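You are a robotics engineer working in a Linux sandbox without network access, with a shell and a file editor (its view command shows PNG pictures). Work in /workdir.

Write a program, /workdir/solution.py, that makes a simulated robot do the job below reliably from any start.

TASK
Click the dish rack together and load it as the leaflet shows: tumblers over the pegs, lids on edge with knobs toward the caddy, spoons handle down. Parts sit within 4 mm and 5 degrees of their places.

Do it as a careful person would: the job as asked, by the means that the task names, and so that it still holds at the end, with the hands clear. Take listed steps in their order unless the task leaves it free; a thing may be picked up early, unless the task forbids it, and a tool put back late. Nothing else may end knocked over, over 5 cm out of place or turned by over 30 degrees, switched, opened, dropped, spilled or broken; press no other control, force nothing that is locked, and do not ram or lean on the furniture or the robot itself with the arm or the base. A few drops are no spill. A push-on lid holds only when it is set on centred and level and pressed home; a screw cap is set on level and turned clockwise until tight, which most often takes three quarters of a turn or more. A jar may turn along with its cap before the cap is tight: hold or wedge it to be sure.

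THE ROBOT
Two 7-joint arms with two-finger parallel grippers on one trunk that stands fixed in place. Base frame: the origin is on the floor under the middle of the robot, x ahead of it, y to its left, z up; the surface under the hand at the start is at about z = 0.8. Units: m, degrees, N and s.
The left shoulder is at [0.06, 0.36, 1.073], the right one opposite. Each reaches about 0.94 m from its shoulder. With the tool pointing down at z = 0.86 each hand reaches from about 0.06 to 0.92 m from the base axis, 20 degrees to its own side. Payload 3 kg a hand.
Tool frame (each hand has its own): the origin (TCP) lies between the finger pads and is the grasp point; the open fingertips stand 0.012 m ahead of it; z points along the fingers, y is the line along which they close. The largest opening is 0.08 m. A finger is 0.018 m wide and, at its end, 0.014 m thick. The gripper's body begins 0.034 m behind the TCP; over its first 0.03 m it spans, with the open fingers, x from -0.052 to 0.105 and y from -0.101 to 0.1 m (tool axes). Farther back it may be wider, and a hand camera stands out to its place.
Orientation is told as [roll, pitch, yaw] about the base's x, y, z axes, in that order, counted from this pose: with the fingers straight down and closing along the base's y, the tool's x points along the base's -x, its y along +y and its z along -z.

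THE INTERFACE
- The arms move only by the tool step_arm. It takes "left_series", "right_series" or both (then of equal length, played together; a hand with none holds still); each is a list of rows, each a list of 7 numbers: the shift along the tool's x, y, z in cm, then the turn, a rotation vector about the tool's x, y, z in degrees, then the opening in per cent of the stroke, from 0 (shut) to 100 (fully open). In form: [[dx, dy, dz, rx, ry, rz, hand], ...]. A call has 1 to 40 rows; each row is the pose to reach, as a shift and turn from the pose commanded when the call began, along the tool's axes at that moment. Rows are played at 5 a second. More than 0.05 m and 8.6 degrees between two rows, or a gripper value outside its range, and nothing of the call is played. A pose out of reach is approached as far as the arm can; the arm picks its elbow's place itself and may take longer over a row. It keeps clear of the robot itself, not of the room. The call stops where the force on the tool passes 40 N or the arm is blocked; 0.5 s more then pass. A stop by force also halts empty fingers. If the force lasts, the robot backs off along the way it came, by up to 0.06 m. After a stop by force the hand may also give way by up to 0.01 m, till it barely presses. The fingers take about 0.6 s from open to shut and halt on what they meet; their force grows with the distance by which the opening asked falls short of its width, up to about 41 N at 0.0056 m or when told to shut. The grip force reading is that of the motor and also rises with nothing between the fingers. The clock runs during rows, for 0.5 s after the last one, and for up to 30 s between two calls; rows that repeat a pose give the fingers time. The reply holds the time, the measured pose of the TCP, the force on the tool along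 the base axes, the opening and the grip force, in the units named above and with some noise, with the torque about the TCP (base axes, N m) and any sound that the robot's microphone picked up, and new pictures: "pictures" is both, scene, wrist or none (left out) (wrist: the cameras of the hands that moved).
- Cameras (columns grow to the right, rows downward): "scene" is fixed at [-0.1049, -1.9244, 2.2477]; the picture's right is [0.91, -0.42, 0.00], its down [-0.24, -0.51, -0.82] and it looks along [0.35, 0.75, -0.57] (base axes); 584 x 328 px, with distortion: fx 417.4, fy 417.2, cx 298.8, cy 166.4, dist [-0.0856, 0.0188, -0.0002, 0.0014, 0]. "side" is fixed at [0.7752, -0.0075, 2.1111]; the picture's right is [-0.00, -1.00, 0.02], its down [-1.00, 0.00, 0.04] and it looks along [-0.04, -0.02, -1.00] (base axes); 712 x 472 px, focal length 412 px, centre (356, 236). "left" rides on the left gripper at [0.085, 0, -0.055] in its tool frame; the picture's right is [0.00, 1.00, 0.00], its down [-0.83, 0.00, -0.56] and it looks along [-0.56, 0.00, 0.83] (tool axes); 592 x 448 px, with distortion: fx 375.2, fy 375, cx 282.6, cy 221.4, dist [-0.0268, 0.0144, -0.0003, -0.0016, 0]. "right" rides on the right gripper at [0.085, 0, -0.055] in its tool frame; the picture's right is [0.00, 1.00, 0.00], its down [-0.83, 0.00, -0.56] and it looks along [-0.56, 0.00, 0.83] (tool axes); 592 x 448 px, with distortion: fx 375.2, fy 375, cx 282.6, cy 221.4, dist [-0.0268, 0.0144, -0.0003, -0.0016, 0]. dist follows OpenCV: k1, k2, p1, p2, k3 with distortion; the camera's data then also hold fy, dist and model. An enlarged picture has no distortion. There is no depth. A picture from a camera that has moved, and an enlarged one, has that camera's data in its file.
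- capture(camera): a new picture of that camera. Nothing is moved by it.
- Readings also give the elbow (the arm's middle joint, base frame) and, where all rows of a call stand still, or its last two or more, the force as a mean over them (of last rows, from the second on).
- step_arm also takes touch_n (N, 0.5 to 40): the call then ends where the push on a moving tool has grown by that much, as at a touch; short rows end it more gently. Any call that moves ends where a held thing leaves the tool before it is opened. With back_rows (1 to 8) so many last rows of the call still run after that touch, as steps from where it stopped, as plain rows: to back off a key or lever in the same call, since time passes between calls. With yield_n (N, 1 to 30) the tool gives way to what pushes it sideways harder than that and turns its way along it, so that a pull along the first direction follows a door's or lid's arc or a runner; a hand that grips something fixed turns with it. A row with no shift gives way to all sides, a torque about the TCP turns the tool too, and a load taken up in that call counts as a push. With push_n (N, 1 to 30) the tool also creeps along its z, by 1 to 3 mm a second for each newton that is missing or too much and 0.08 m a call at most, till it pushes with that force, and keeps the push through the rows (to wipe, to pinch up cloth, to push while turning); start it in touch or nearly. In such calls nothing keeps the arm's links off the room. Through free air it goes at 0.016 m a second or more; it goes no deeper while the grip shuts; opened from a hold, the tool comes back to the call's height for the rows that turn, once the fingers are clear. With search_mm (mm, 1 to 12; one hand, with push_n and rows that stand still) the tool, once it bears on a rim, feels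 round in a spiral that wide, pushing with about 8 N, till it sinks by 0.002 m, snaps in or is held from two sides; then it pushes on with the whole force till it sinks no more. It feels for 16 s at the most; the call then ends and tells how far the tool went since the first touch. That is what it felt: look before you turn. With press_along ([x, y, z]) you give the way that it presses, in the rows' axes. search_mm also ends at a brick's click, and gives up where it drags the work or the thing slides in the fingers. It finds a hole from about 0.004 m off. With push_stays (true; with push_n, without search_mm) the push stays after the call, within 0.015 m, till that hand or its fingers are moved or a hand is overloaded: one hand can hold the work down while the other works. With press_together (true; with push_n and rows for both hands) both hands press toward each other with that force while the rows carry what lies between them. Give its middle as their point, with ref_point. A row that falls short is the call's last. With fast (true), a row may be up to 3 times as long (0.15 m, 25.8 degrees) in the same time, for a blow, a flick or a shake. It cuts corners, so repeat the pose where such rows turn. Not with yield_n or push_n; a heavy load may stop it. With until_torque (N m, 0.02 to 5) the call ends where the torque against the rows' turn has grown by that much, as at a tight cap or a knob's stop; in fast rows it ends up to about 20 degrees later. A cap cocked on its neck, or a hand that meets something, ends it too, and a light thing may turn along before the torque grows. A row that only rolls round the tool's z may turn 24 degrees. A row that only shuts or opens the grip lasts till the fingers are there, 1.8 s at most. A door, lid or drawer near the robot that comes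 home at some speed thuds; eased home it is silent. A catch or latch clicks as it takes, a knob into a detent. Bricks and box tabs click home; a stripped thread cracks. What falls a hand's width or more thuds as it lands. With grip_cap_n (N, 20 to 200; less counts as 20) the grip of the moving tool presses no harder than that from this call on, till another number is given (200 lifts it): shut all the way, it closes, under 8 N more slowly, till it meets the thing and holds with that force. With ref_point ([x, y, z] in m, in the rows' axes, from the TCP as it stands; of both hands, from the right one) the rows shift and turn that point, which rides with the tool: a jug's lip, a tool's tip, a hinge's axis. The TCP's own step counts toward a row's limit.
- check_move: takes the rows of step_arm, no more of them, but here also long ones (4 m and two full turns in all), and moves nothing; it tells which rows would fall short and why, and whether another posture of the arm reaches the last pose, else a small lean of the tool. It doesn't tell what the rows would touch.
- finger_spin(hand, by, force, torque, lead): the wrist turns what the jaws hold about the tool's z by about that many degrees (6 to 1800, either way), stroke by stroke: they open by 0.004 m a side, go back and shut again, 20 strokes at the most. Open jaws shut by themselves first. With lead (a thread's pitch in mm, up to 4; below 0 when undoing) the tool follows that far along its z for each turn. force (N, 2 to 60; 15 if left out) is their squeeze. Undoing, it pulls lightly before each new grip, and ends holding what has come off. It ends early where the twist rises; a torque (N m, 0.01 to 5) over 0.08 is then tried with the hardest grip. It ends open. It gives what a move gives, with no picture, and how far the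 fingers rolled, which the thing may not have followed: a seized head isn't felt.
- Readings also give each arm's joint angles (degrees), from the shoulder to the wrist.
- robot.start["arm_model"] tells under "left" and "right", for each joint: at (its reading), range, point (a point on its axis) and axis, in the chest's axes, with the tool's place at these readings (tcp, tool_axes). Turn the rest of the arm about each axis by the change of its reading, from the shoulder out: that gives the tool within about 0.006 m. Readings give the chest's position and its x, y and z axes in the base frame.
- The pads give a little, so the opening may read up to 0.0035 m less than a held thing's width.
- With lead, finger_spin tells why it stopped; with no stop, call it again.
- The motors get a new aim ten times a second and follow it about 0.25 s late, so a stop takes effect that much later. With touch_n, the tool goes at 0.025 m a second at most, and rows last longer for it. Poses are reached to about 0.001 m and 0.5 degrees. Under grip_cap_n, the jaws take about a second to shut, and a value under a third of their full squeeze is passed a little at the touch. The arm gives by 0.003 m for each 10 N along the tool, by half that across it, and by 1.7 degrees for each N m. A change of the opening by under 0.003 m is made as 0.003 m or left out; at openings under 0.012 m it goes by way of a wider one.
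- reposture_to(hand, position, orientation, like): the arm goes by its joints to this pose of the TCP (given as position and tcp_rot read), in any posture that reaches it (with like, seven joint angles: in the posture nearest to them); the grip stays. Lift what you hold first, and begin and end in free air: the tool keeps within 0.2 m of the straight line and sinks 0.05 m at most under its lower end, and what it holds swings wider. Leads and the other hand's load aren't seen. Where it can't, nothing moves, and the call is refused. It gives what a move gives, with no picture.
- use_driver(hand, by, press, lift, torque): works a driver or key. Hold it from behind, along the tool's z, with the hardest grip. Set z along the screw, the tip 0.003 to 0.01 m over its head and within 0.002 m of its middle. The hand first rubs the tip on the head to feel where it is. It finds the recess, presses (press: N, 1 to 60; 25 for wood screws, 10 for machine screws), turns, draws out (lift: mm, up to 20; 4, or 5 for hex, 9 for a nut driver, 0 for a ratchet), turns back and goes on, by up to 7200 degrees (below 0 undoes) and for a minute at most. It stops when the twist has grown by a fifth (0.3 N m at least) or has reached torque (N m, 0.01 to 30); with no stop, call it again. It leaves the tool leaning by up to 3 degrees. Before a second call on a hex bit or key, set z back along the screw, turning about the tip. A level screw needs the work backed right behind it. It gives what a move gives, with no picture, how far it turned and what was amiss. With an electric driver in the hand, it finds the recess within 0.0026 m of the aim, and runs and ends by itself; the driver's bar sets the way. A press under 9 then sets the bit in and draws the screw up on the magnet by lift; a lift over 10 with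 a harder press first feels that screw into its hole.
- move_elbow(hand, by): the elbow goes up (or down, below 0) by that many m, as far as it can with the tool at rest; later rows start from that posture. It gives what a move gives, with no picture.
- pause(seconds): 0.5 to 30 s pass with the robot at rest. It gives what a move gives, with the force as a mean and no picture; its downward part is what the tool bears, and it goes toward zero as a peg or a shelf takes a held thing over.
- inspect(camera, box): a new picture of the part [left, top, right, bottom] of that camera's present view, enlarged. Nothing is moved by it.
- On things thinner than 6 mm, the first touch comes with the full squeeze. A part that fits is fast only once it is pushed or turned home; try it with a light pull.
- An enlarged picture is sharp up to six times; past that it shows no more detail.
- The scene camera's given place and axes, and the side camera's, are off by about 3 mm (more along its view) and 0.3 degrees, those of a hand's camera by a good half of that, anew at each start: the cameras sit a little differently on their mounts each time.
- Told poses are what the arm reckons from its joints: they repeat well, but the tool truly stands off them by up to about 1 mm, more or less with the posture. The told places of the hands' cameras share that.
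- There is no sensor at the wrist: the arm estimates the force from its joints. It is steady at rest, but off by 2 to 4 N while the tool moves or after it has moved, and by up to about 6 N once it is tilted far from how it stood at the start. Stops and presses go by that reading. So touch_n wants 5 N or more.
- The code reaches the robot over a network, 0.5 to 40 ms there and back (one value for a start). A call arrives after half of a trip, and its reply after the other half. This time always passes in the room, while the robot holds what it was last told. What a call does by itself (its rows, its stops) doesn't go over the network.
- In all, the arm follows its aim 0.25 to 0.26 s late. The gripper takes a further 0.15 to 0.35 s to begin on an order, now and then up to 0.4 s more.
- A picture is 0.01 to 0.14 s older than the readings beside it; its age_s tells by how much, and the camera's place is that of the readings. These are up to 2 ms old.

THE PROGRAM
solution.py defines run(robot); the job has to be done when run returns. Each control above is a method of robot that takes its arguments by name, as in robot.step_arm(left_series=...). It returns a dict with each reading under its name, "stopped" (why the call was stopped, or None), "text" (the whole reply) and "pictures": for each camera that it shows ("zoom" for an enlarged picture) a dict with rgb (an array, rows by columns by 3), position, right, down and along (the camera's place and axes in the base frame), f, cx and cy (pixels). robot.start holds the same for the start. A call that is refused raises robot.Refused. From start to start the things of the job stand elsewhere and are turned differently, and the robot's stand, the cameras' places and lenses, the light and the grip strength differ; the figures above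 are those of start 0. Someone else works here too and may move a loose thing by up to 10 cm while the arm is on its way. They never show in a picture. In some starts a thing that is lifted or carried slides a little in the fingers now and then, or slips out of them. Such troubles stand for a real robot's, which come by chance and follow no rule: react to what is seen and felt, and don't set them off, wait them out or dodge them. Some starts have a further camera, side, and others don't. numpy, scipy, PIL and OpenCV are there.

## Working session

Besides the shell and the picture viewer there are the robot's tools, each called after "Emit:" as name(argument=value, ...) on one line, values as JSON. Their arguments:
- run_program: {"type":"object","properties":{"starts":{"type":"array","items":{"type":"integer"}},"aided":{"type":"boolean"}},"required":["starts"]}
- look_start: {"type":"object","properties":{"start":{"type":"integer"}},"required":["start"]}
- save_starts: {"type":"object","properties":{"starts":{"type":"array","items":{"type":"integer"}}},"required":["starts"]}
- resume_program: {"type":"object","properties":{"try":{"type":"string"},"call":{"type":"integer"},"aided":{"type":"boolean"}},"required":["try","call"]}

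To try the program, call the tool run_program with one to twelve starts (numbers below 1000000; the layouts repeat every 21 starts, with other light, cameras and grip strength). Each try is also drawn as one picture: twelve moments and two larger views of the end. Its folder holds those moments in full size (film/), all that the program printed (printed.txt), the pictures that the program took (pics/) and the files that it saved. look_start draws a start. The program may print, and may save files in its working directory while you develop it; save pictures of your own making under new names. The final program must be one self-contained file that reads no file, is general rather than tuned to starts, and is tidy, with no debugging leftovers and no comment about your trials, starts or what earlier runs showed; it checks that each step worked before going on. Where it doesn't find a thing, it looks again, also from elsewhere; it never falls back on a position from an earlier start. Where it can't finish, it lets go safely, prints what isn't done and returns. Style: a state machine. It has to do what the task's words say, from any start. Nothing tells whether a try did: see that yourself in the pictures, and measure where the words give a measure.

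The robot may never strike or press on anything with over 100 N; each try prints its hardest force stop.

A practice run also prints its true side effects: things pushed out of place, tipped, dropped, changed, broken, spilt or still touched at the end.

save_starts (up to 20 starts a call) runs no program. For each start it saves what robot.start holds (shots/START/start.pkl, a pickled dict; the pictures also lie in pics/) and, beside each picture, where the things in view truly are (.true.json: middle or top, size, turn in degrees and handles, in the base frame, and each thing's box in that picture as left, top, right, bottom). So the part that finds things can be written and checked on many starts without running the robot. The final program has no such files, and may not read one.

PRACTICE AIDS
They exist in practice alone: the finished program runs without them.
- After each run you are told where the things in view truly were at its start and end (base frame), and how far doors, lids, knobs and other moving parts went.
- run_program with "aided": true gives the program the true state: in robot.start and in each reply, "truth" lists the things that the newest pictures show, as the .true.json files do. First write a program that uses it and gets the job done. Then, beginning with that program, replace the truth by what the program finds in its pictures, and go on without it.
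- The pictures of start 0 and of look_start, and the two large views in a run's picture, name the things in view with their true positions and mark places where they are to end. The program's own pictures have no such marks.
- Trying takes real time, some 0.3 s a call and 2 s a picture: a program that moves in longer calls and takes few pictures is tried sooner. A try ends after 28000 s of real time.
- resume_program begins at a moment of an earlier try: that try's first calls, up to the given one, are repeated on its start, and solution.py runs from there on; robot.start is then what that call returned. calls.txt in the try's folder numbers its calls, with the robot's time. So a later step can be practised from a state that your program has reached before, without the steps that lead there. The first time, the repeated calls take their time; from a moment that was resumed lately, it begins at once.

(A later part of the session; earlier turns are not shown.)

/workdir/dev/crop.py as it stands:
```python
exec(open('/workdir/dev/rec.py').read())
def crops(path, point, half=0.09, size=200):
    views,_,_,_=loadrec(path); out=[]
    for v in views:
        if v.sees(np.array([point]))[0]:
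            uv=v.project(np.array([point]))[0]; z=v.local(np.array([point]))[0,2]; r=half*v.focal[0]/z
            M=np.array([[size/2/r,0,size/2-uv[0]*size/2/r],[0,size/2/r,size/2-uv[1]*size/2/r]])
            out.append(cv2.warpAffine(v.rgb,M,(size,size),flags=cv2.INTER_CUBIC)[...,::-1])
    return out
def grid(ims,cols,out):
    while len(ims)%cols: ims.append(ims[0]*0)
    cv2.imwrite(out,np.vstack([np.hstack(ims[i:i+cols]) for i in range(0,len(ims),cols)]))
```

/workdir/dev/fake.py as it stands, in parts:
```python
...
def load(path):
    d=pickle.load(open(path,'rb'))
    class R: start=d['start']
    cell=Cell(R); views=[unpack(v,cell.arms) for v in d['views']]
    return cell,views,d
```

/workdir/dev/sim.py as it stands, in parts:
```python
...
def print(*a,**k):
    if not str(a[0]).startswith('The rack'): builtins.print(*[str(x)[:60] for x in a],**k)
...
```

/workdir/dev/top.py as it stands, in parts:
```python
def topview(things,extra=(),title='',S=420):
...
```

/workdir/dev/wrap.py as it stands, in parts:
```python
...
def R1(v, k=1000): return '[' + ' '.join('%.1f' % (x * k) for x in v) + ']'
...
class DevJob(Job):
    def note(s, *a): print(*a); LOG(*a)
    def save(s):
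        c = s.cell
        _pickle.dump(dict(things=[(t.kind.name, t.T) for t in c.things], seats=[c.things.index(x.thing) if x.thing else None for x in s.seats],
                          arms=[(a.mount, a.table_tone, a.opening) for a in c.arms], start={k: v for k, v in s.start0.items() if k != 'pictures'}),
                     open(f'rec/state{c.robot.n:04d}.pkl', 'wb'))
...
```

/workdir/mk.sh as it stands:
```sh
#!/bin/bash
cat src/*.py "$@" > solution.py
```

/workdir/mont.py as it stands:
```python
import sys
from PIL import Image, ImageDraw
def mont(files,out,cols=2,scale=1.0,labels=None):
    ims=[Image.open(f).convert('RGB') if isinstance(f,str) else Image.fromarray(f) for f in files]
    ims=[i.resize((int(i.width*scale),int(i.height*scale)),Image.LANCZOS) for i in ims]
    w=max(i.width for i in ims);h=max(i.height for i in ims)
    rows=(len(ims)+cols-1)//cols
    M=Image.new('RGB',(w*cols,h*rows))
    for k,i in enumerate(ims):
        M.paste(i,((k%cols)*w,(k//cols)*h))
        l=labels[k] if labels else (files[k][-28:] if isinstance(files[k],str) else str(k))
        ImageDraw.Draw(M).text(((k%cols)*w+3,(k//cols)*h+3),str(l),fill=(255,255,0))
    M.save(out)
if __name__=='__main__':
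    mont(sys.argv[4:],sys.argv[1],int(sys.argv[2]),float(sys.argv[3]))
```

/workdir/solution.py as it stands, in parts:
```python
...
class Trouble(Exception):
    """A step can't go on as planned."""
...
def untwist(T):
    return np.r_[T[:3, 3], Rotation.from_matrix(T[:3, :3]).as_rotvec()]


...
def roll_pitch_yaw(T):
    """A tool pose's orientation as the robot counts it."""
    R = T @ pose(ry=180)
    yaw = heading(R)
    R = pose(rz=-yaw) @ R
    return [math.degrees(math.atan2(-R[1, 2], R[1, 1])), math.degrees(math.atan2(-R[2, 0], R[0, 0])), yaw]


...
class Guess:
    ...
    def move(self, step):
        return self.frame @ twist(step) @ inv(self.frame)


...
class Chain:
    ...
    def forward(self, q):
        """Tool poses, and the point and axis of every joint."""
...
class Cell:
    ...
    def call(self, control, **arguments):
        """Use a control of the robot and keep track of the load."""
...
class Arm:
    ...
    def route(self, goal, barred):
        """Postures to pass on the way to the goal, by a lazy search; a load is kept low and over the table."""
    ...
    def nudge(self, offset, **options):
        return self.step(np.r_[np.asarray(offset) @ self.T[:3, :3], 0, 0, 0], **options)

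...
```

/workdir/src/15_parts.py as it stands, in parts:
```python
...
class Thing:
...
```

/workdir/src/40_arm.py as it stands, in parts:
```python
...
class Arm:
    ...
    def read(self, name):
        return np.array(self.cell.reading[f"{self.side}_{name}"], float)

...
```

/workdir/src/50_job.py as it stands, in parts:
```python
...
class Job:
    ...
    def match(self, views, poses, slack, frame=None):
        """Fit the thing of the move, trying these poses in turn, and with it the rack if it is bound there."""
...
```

```bash
cd /workdir && ls runs/031_start19 runs/031_start19/rec | head -80; cat runs/031_start19/printed.txt | tail -20; cat runs/031_start7/printed.txt | tail -30
```

```text
runs/031_start19:
calls.txt
film
film.png
log.txt
pics
printed.txt
rec
solution.py

runs/031_start19/rec:
0005_survey.pkl
0033_approach_base.pkl
0035_approach_base.pkl
0041_set_down_base.pkl
0047_check_base.pkl
0051_approach_panel.pkl
0053_approach_panel.pkl
0062_align_panel.pkl
0065_align_panel.pkl
0081_check_panel.pkl
0085_approach_panel.pkl
0087_approach_panel.pkl
0095_align_panel.pkl
0098_align_panel.pkl
0114_check_panel.pkl
0118_approach_tumbler.pkl
0120_approach_tumbler.pkl
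0129_align_tumbler.pkl
0132_align_tumbler.pkl
0139_check_tumbler.pkl
0144_approach_tumbler.pkl
0146_approach_tumbler.pkl
0154_align_tumbler.pkl
0157_align_tumbler.pkl
0164_check_tumbler.pkl
0169_approach_tumbler.pkl
0171_approach_tumbler.pkl
0180_align_tumbler.pkl
0183_align_tumbler.pkl
0190_check_tumbler.pkl
0195_approach_tumbler.pkl
0197_approach_tumbler.pkl
0205_align_tumbler.pkl
0208_align_tumbler.pkl
0215_check_tumbler.pkl
0220_approach_tumbler.pkl
0222_approach_tumbler.pkl
0230_align_tumbler.pkl
0233_align_tumbler.pkl
0240_check_tumbler.pkl
0245_approach_tumbler.pkl
0247_approach_tumbler.pkl
0257_align_tumbler.pkl
0260_align_tumbler.pkl
0267_check_tumbler.pkl
0271_approach_basket.pkl
0273_approach_basket.pkl
0281_align_basket.pkl
0284_align_basket.pkl
0291_check_basket.pkl
0296_approach_lid.pkl
0298_approach_lid.pkl
0307_align_lid.pkl
0310_align_lid.pkl
0317_check_lid.pkl
0322_approach_lid.pkl
0324_approach_lid.pkl
0333_align_lid.pkl
0336_align_lid.pkl
0343_check_lid.pkl
0348_approach_lid.pkl
0350_approach_lid.pkl
0360_align_lid.pkl
0363_align_lid.pkl
0370_check_lid.pkl
0375_approach_lid.pkl
0377_approach_lid.pkl
0386_align_lid.pkl
0389_align_lid.pkl
#407 caddy carry: the caddy has left the hand
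survey 2 missing ['caddy']
survey 3 missing ['caddy']
survey 4 missing ['caddy']
survey 5 missing ['caddy']
survey 6 missing ['caddy']
survey 7 missing ['caddy']
survey 8 missing ['caddy']
survey 9 missing ['caddy']
survey 10 missing ['caddy']
survey 11 missing ['caddy']
survey 12 missing ['caddy']
survey 13 missing ['caddy']
survey 14 missing ['caddy']
survey 15 missing ['caddy']
survey 16 missing ['caddy']
survey 17 missing ['caddy']
survey 18 missing ['caddy']
Not done: caddy, spoon 1, spoon 2, spoon 3, spoon 4, spoon 5
calls 1038 sim 1458.1 real 1871
survey 1 missing []
#59 end panel 1 grasp: the panel has left the hand
survey 2 missing []
  #173 heard: thud stopped (right hand): the held thing lef
#173 tumbler 1 carry: the tumbler has left the hand
survey 3 missing []
#339 tumbler 6 choose: no arm can bring a tumbler to its seat
survey 4 missing []
#373 tumbler 6 choose: no arm can bring a tumbler to its seat
survey 5 missing []
#410 tumbler 6 choose: no arm can bring a tumbler to its seat
survey 6 missing []
#447 tumbler 6 choose: no arm can bring a tumbler to its seat
survey 7 missing []
#481 tumbler 6 choose: no arm can bring a tumbler to its seat
survey 8 missing []
#518 tumbler 6 choose: no arm can bring a tumbler to its seat
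survey 9 missing []
#555 tumbler 6 choose: no arm can bring a tumbler to its seat
Not done: tumbler 6, basket, lid 1, lid 2, lid 3, lid 4, caddy, spoon 1, spoon 2, spoon 3, spoon 4, spoon 5
calls 557 sim 982.6 real 1843
```

```bash
cd /workdir && ls runs/031_start19/rec | grep survey | head -4; ls runs/031_start7/rec | grep survey | head -6; cat > /tmp/c1.py <<'E'
exec(open('/workdir/dev/crop.py').read())
import glob
a=sorted(glob.glob('runs/031_start19/rec/*survey*'))[1]; b=sorted(glob.glob('runs/031_start7/rec/*survey*'))[3]
ims=crops(a,(0.557,0.40,0.83),0.16,260)[:8]; print(len(ims)); 
i2=crops(b,(0.751,-0.296,0.825),0.12,260)[:4]; print(len(i2))
grid(ims+i2,4,'v/c.png')
E
python /tmp/c1.py
```

```text
0005_survey.pkl
0414_survey.pkl
0452_survey.pkl
0490_survey.pkl
0005_survey.pkl
0066_survey.pkl
0180_survey.pkl
0344_survey.pkl
0378_survey.pkl
0415_survey.pkl
6
4
```

View /workdir/v/c.png

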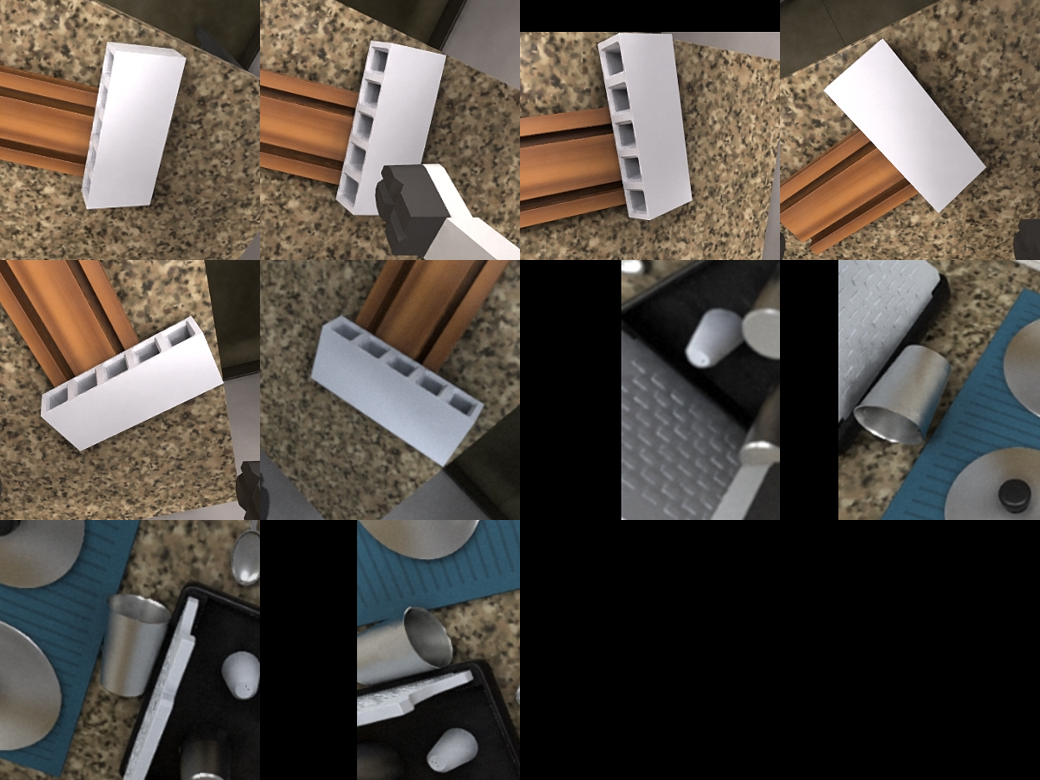

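```bash
cd /workdir && cat > dev/drops.py <<'E'
import glob,re,sys
for d in sorted(sum((glob.glob(f'runs/{p}_*') for p in sys.argv[1:]),[])):
    try: L=open(d+'/log.txt').read().split('\n')
    except: continue
    state=seat=''; t0=0; n=0; last=''; out=[]; held=0
    for l in L:
        m=re.match(r'STATE (\w+) ?(.*)',l)
        if m:
            state,seat=m.groups()
            if state=='grasp': n+=1; t0=None
        m=re.match(r'  #(\d+) t=([\d.]+) (\w) (\w+) p=(\[.*?\])',l)
        if m:
            last=m
            if t0 is None: t0=float(m[2])
        if l.startswith('TROUBLE') and 'left the hand' in l: out.append(f'{seat}:{state}#{last[1]} n={n} dt={float(last[2])-t0:.1f} z={eval(last[5])[2]:.2f}')
        if l.startswith('TROUBLE') and 'slid' in l: out.append(f'{seat}:slid')
    print(d[5:],f'lifts={n}',' | '.join(out))
E
python dev/drops.py 026 027 028 031
```

```text
026_start1 lifts=13 
026_start10 lifts=14 lid 3:insert#492 n=14 dt=22.6 z=1.07
026_start14 lifts=13 
026_start2 lifts=14 lid 3:insert#469 n=14 dt=16.1 z=1.05
026_start4 lifts=17 
026_start6 lifts=16 
027_start10 lifts=12 
028_start11 lifts=20 
028_start12 lifts=21 
028_start13 lifts=20 
028_start15 lifts=22 tumbler 2:grasp#186 n=5 dt=2.2 z=0.95
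028_start16 lifts=24 tumbler 3:grasp#171 n=6 dt=2.0 z=0.95
028_start17 lifts=20 
028_start18 lifts=22 
028_start3 lifts=21 
028_start5 lifts=9 tumbler 1:grasp#130 n=4 dt=2.2 z=0.95
028_start7 lifts=1 base:carry#41 n=1 dt=5.3 z=1.17
028_start8 lifts=9 tumbler 3:grasp#175 n=6 dt=2.0 z=0.95
028_start9 lifts=21 
031_start0 lifts=23 tumbler 2:carry#149 n=5 dt=3.4 z=1.05
031_start1 lifts=23 tumbler 5:carry#276 n=9 dt=4.5 z=1.00 | spoon 2:carry#557 n=19 dt=4.0 z=0.97
031_start19 lifts=15 caddy:carry#407 n=15 dt=3.4 z=0.97
031_start20 lifts=21 
031_start23 lifts=21 
031_start25 lifts=21 
031_start26 lifts=20 
031_start31 lifts=22 tumbler 6:grasp#297 n=9 dt=1.9 z=0.95 | lid 4:slid
031_start35 lifts=21 
031_start6 lifts=21 
031_start7 lifts=10 end panel 1:grasp#59 n=2 dt=1.6 z=0.99 | tumbler 1:carry#173 n=5 dt=3.8 z=1.03
031_start8 lifts=23 lid 3:insert#388 n=14 dt=21.2 z=1.05 | lid 4:slid | caddy:set_down#533 n=17 dt=6.5 z=0.91
```

```bash
cd /workdir && cat dev/top.py; cat dev/fake.py; cat dev/sim.py | head -80; grep -n "STATE grasp end panel 1" -A12 runs/031_start20/log.txt
```

```text
def topview(things,extra=(),title='',S=420):
    im=np.full((int(0.9*S),int(1.55*S),3),255,np.uint8)
    px=lambda p:np.c_[(0.68-p[:,1])*S,(1.22-p[:,0])*S].astype(np.int32)
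    for x in np.arange(0.4,1.21,0.1): cv2.polylines(im,[px(np.array([[x,0.68],[x,-0.9]]))],False,(225,225,225))
    for y in np.arange(-0.8,0.61,0.1): cv2.polylines(im,[px(np.array([[0.3,y],[1.3,y]]))],False,(225,225,225) if abs(y)>0.01 else (150,150,150))
    for col,ts in (((0,0,0),things),((0,0,255),extra)):
        for t in ts:
            for p in t.kind.solid.pieces: cv2.polylines(im,[cv2.convexHull(px(carry(t.T,p)))],True,col)
    cv2.putText(im,str(title),(5,20),0,0.6,(0,0,255),2)
    return im
def grid(ims,cols,out):
    while len(ims)%cols: ims.append(ims[0]*0)
    cv2.imwrite(out,np.vstack([np.hstack(ims[i:i+cols]) for i in range(0,len(ims),cols)]))
import pickle,glob,json,time,sys
for f in sorted(glob.glob('/workdir/src/*.py')): exec(compile(open(f).read(),f,'exec'))
exec(open('/workdir/dev/spy.py').read())
np.set_printoptions(precision=3,suppress=True,linewidth=170)
class Fake:
    class Refused(Exception): pass
    def __init__(s,n):
        s.start=pickle.load(open(f'/workdir/shots/{n}/start.pkl','rb')); s.l=dict(s.start)
        s.start['truth']=json.load(open(glob.glob(f'/workdir/shots/{n}/pics/*side.true.json')[0]))['things']
from mont import mont
def load(path):
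    d=pickle.load(open(path,'rb'))
    class R: start=d['start']
    cell=Cell(R); views=[unpack(v,cell.arms) for v in d['views']]
    return cell,views,d
# kinematic dry run of the whole job on a surveyed layout
exec(open('dev/fake.py').read())
kinds={k.name:k for k in list(globals().values()) if isinstance(k,Kind)}
class Kin:
    class Refused(Exception): pass
    def __init__(s,start): s.start=start; s.l=dict(start); s.job=None; s.calls=0; s.travel=0
    def arm(s,h): return [a for a in s.job.cell.arms if a.side==h][0]
    def put(s,h,q):
        T=s.arm(h).chain.forward(q)[0][0]; s.l=dict(s.l); s.l.update({h+'_position':T[:3,3],h+'_tcp_rot':roll_pitch_yaw(T),h+'_joint angles':q,'stopped':None,'text':'snap'}); s.calls+=1; return s.l
    def reposture_to(s,hand,position,orientation,like): s.travel+=1; a=s.arm(hand); s.top=max(getattr(s,'top',0),a.chain.forward(np.linspace(a.q,like,10))[0][:,2,3].max()); return s.put(hand,np.array(like))
    def step_arm(s,**kw):
        h='left' if 'left_series' in kw else 'right'; a=s.arm(h); T0=a.T; q=a.q[None]
        for r in kw[h+'_series']:
            q,c=a.chain.solve((T0@twist(np.r_[np.array(r[:3])/100,np.radians(r[3:6])]))[None],q,8)
            if not np.isfinite(c[0]): print('   IK short',h)
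        s.put(h,q[0]); s.l[h+'_grip_width']=r[6]/1250 if r[6] else s.job.move.grip.width; return s.l
def fit(views,guesses,*a,**k): return [Match(np.eye(4),1.0,1.0) for g in guesses]
Arm.look=lambda s:None
class Dry(Job):
    def survey(s):
        if s.surveys: return s.finish
        s.surveys=1
        for a in s.cell.arms: s.cell.reading=s.cell.robot.put(a.side,a.home)
        return s.choose
    def carry(s):
        r=s.cell.robot; r.top=0; n=r.travel; x=Job.carry(s); s.log.append('h%d:%d'%(r.top*100-80,r.travel-n)) if len(sys.argv)<3 else 0; return x
    def approach(s):
        m=s.move; s.log.append(f"{s.seat.name[:3]}{'P' if s.parks else ''}:{m.arm.side[0]}{m.thing.kind.grips.index(m.grip) if 0 else [g is m.grip for g in m.thing.kind.grips].index(True)}/{m.cost:.0f}"+(f'@{m.end[0,3]:.2f},{m.end[1,3]:.2f},{heading(m.end):.0f}' if s.parks or not s.seat.carrier else ''))
        return Job.approach(s)
    def finish(s):
        if s.seat:
            k=s.seat.kind; th=[t for t in s.cell.things if t.kind is k and t not in s.rack][0]
            for a in s.cell.arms if len(sys.argv)<3 else ():
                print('   why',s.seat.name,a.side,a.visits(th,k.grips,k.alike([th.T]))[0].min(1).round(0),a.visits(th,k.grips,k.alike([s.seat.T@s.seat.entries[0]]))[0].min(1).round(0) if s.seat.carrier else '')
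            pickle.dump([(t.kind.name,t.T) for t in s.cell.things],open(f'/tmp/stuck{n}.pkl','wb'))
    def post_watcher(s,*a):
        o=s.move.arm.other; q=o.q; Job.post_watcher(s,*a)
        if np.allclose(q,o.q): s.log.append('NOWATCH')
import builtins
def print(*a,**k):
    if not str(a[0]).startswith('The rack'): builtins.print(*[str(x)[:60] for x in a],**k)
for n in map(int,sys.argv[1:]):
    d=pickle.load(open(f'sv/{n}.pkl','rb')); r=Kin(d['start']); j=r.job=Dry(r); j.log=[]; t=time.time()
    j.cell.things=th=[Thing(kinds[k],T) for k,T in pickle.load(open(f'sv/found{n}.pkl','rb'))]
    p=[x for x in th if x.kind is PANEL]; th.append(Thing(HOLDER,pose(*(p[0].middle+p[1].middle)[:2]/2,TABLE,rz=heading(p[0].T))))
    j.run(); print(n,'%.0fs'%(time.time()-t),r.calls,r.travel,*[x for x in j.log if len(sys.argv)<3 or '@' in x or '/' not in x or float(x.split('/')[1])>(7 if 'spo' in x else 4)],flush=True)
61:STATE grasp end panel 1
62-  #55 t=102.0 l step p=[0.5774, 0.2008, 0.9382] r=[0.5, 0.2, -115.3] F=[0.8, 1.4, 1.4] w=0.01
63-  #56 t=102.7 l step p=[0.5772, 0.2009, 0.9487] r=[0.5, 0.2, -115.3] F=[0.9, 1.4, -0.6] w=0.01
64-  #57 t=103.6 l step p=[0.5777, 0.2009, 0.9909] r=[0.4, 0.2, -115.3] F=[1.3, 0.6, -0.1] w=0.01
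65-STATE carry end panel 1
66-  #58 t=106.0 l repo p=[0.7593, 0.0802, 0.9961] r=[-0.2, -0.1, -179.6] F=[1.2, 1.4, 0.8] w=0.01
67-STATE align end panel 1
68-  #59 t=108.5 r repo p=[0.6199, -0.1612, 1.1517] r=[0.0, -20.9, 60.1] F=[1.0, -0.1, 1.8] w=0.0796
69-    fit@60 align panel [-1.8 0.1 -0.5] [0.2 -0.1 -0.2] s=0.79 n=74 | base [-1.0 -1.3 0.4] [0.1 0.1 0.1] s=0.92 n=89
70-    fit@60 align panel [-1.8 0.1 -0.5] [0.2 4.9 -0.2] s=0.79 n=74 | base [-1.0 -1.3 0.4] [0.1 0.1 0.1] s=0.92 n=89
71-    fit@60 align panel [-1.9 0.1 -0.5] [0.2 -5.0 -0.2] s=0.79 n=74 | base [-1.0 -1.3 0.4] [0.1 0.1 0.1] s=0.92 n=89
72-    fit@60 align panel [-1.5 0.2 -1.7] [-0.1 7.9 -0.3] s=0.60 n=11 | base [-1.0 -1.2 0.4] [0.1 0.1 0.1] s=0.92 n=89
73-    fit@60 align panel [-1.0 0.1 0.5] [0.3 -9.1 -0.2] s=0.59 n=21 | base [-1.0 -1.2 0.4] [0.1 0.1 0.1] s=0.93 n=89
```

```bash
cd /workdir && cat > /tmp/t1.py <<'E'
exec(open('dev/fake.py').read()); exec(open('dev/top.py').read())
kinds={k.name:k for k in list(globals().values()) if isinstance(k,Kind)}
ims=[]
for r in (0,1,6,7,8,19,20,23,25,26,31,35):
    f=sorted(glob.glob(f'runs/031_start{r}/rec/state*.pkl'))[1]; d=pickle.load(open(f,'rb'))
    ims.append(topview([Thing(kinds[k],T) for k,T in d['things']],title=r,S=300))
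grid(ims,3,'v/tops.png')
E
python /tmp/t1.py
```

```text
(no output)
```

View /workdir/v/tops.png

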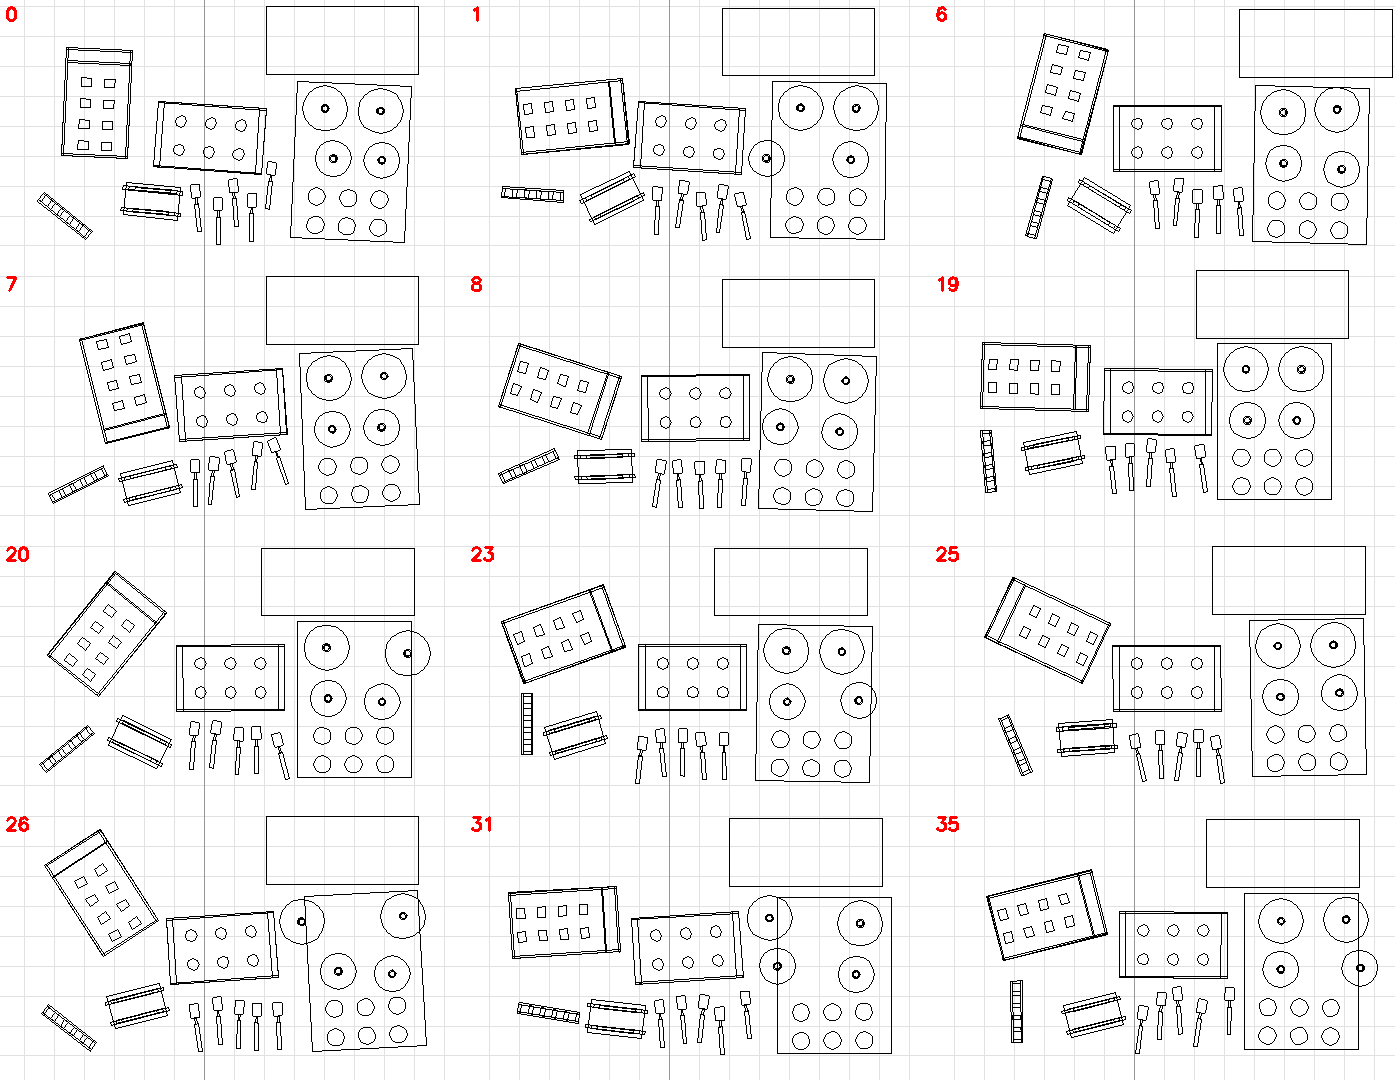

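```bash
cd /workdir && cat > dev/drop.py <<'E'

# ---- practice only: let go of things in mid carry
DROPS = lambda rng: []      # seat names
STOP_AFTER = None           # end the run after so many surveys
_carry, _survey, _choose = DevJob.carry, DevJob.survey, DevJob.choose
def carry_(s):
    if not hasattr(s, 'rng'):
        s.rng = np.random.default_rng(int(abs(s.start0['left_position'][0] * 1e4 + s.start0['right_position'][1] * 1e7)) + SEED)
        s.drops = list(DROPS(s.rng))
    if s.seat.name in s.drops and not s.in_doubt:
        s.drops.remove(s.seat.name)
        arm = s.move.arm; route = arm.route(s.move.leave.q_loaded, [])
        legs = np.array([norm(b - a) ** 0.5 for a, b in zip([arm.q] + route, route)])
        at = s.rng.uniform(0.05, 0.85) * legs.sum(); k = int(np.searchsorted(np.cumsum(legs), at)); share = 1 - (np.cumsum(legs)[k] - at) / legs[k]
        for q in route[:k]:
            T = arm.chain.forward(q)[0][0]; s.cell.call('reposture_to', hand=arm.side, position=T[:3, 3].tolist(), orientation=roll_pitch_yaw(T), like=q.tolist())
        n = max(int(np.abs(route[k] - arm.q).max() / 8), 6); u = (1 - np.cos(np.pi * np.arange(1, n + 1) / n)) / 2
        Ts = arm.chain.forward(arm.q + u[:, None] * (route[k] - arm.q))[0]; T0 = arm.chain.forward(arm.q)[0][0]; rows = []
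        for T, x in zip(Ts, u):
            d = untwist(inv(T0) @ T); rows.append([*(100 * d[:3]), *np.degrees(d[3:]), 0 if x < share else min(100, 1250 * (s.move.grip.width + 0.008))])
        rows = np.array(rows + rows[-1:] * 3).tolist()
        s.note('DROP', s.seat.name, f'leg {k + 1}/{len(route)} share {share:.2f}', R1(Ts[np.searchsorted(u, share)][:3, 3]))
        s.cell.call('step_arm', **{arm.side + '_series': rows}, fast=True, pictures='none')
        arm.nudge((0, 0, 0.05)); arm.load = None
        raise Trouble('dropped on purpose')
    return _carry(s)
carry_.__name__ = 'carry'; DevJob.carry = carry_
def choose_(s):
    if STOP_AFTER and s.surveys >= STOP_AFTER: s.save(); return None
    return _choose(s)
choose_.__name__ = 'choose'; DevJob.choose = choose_
def survey_(s):
    nxt = _survey(s)
    return s.choose if STOP_AFTER and s.surveys >= STOP_AFTER else nxt
survey_.__name__ = 'survey'; DevJob.survey = survey_
SEED = 0
E
cat > dev/e23.py <<'E'
DROPS = lambda rng: [('end panel 1', 'end panel 2')[rng.integers(2)]]
STOP_AFTER = 2
E
./mk.sh dev/wrap.py dev/drop.py dev/e23.py; python -c "import ast;ast.parse(open('solution.py').read())"; cp -r src src_v5
```

```text
(no output)
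```

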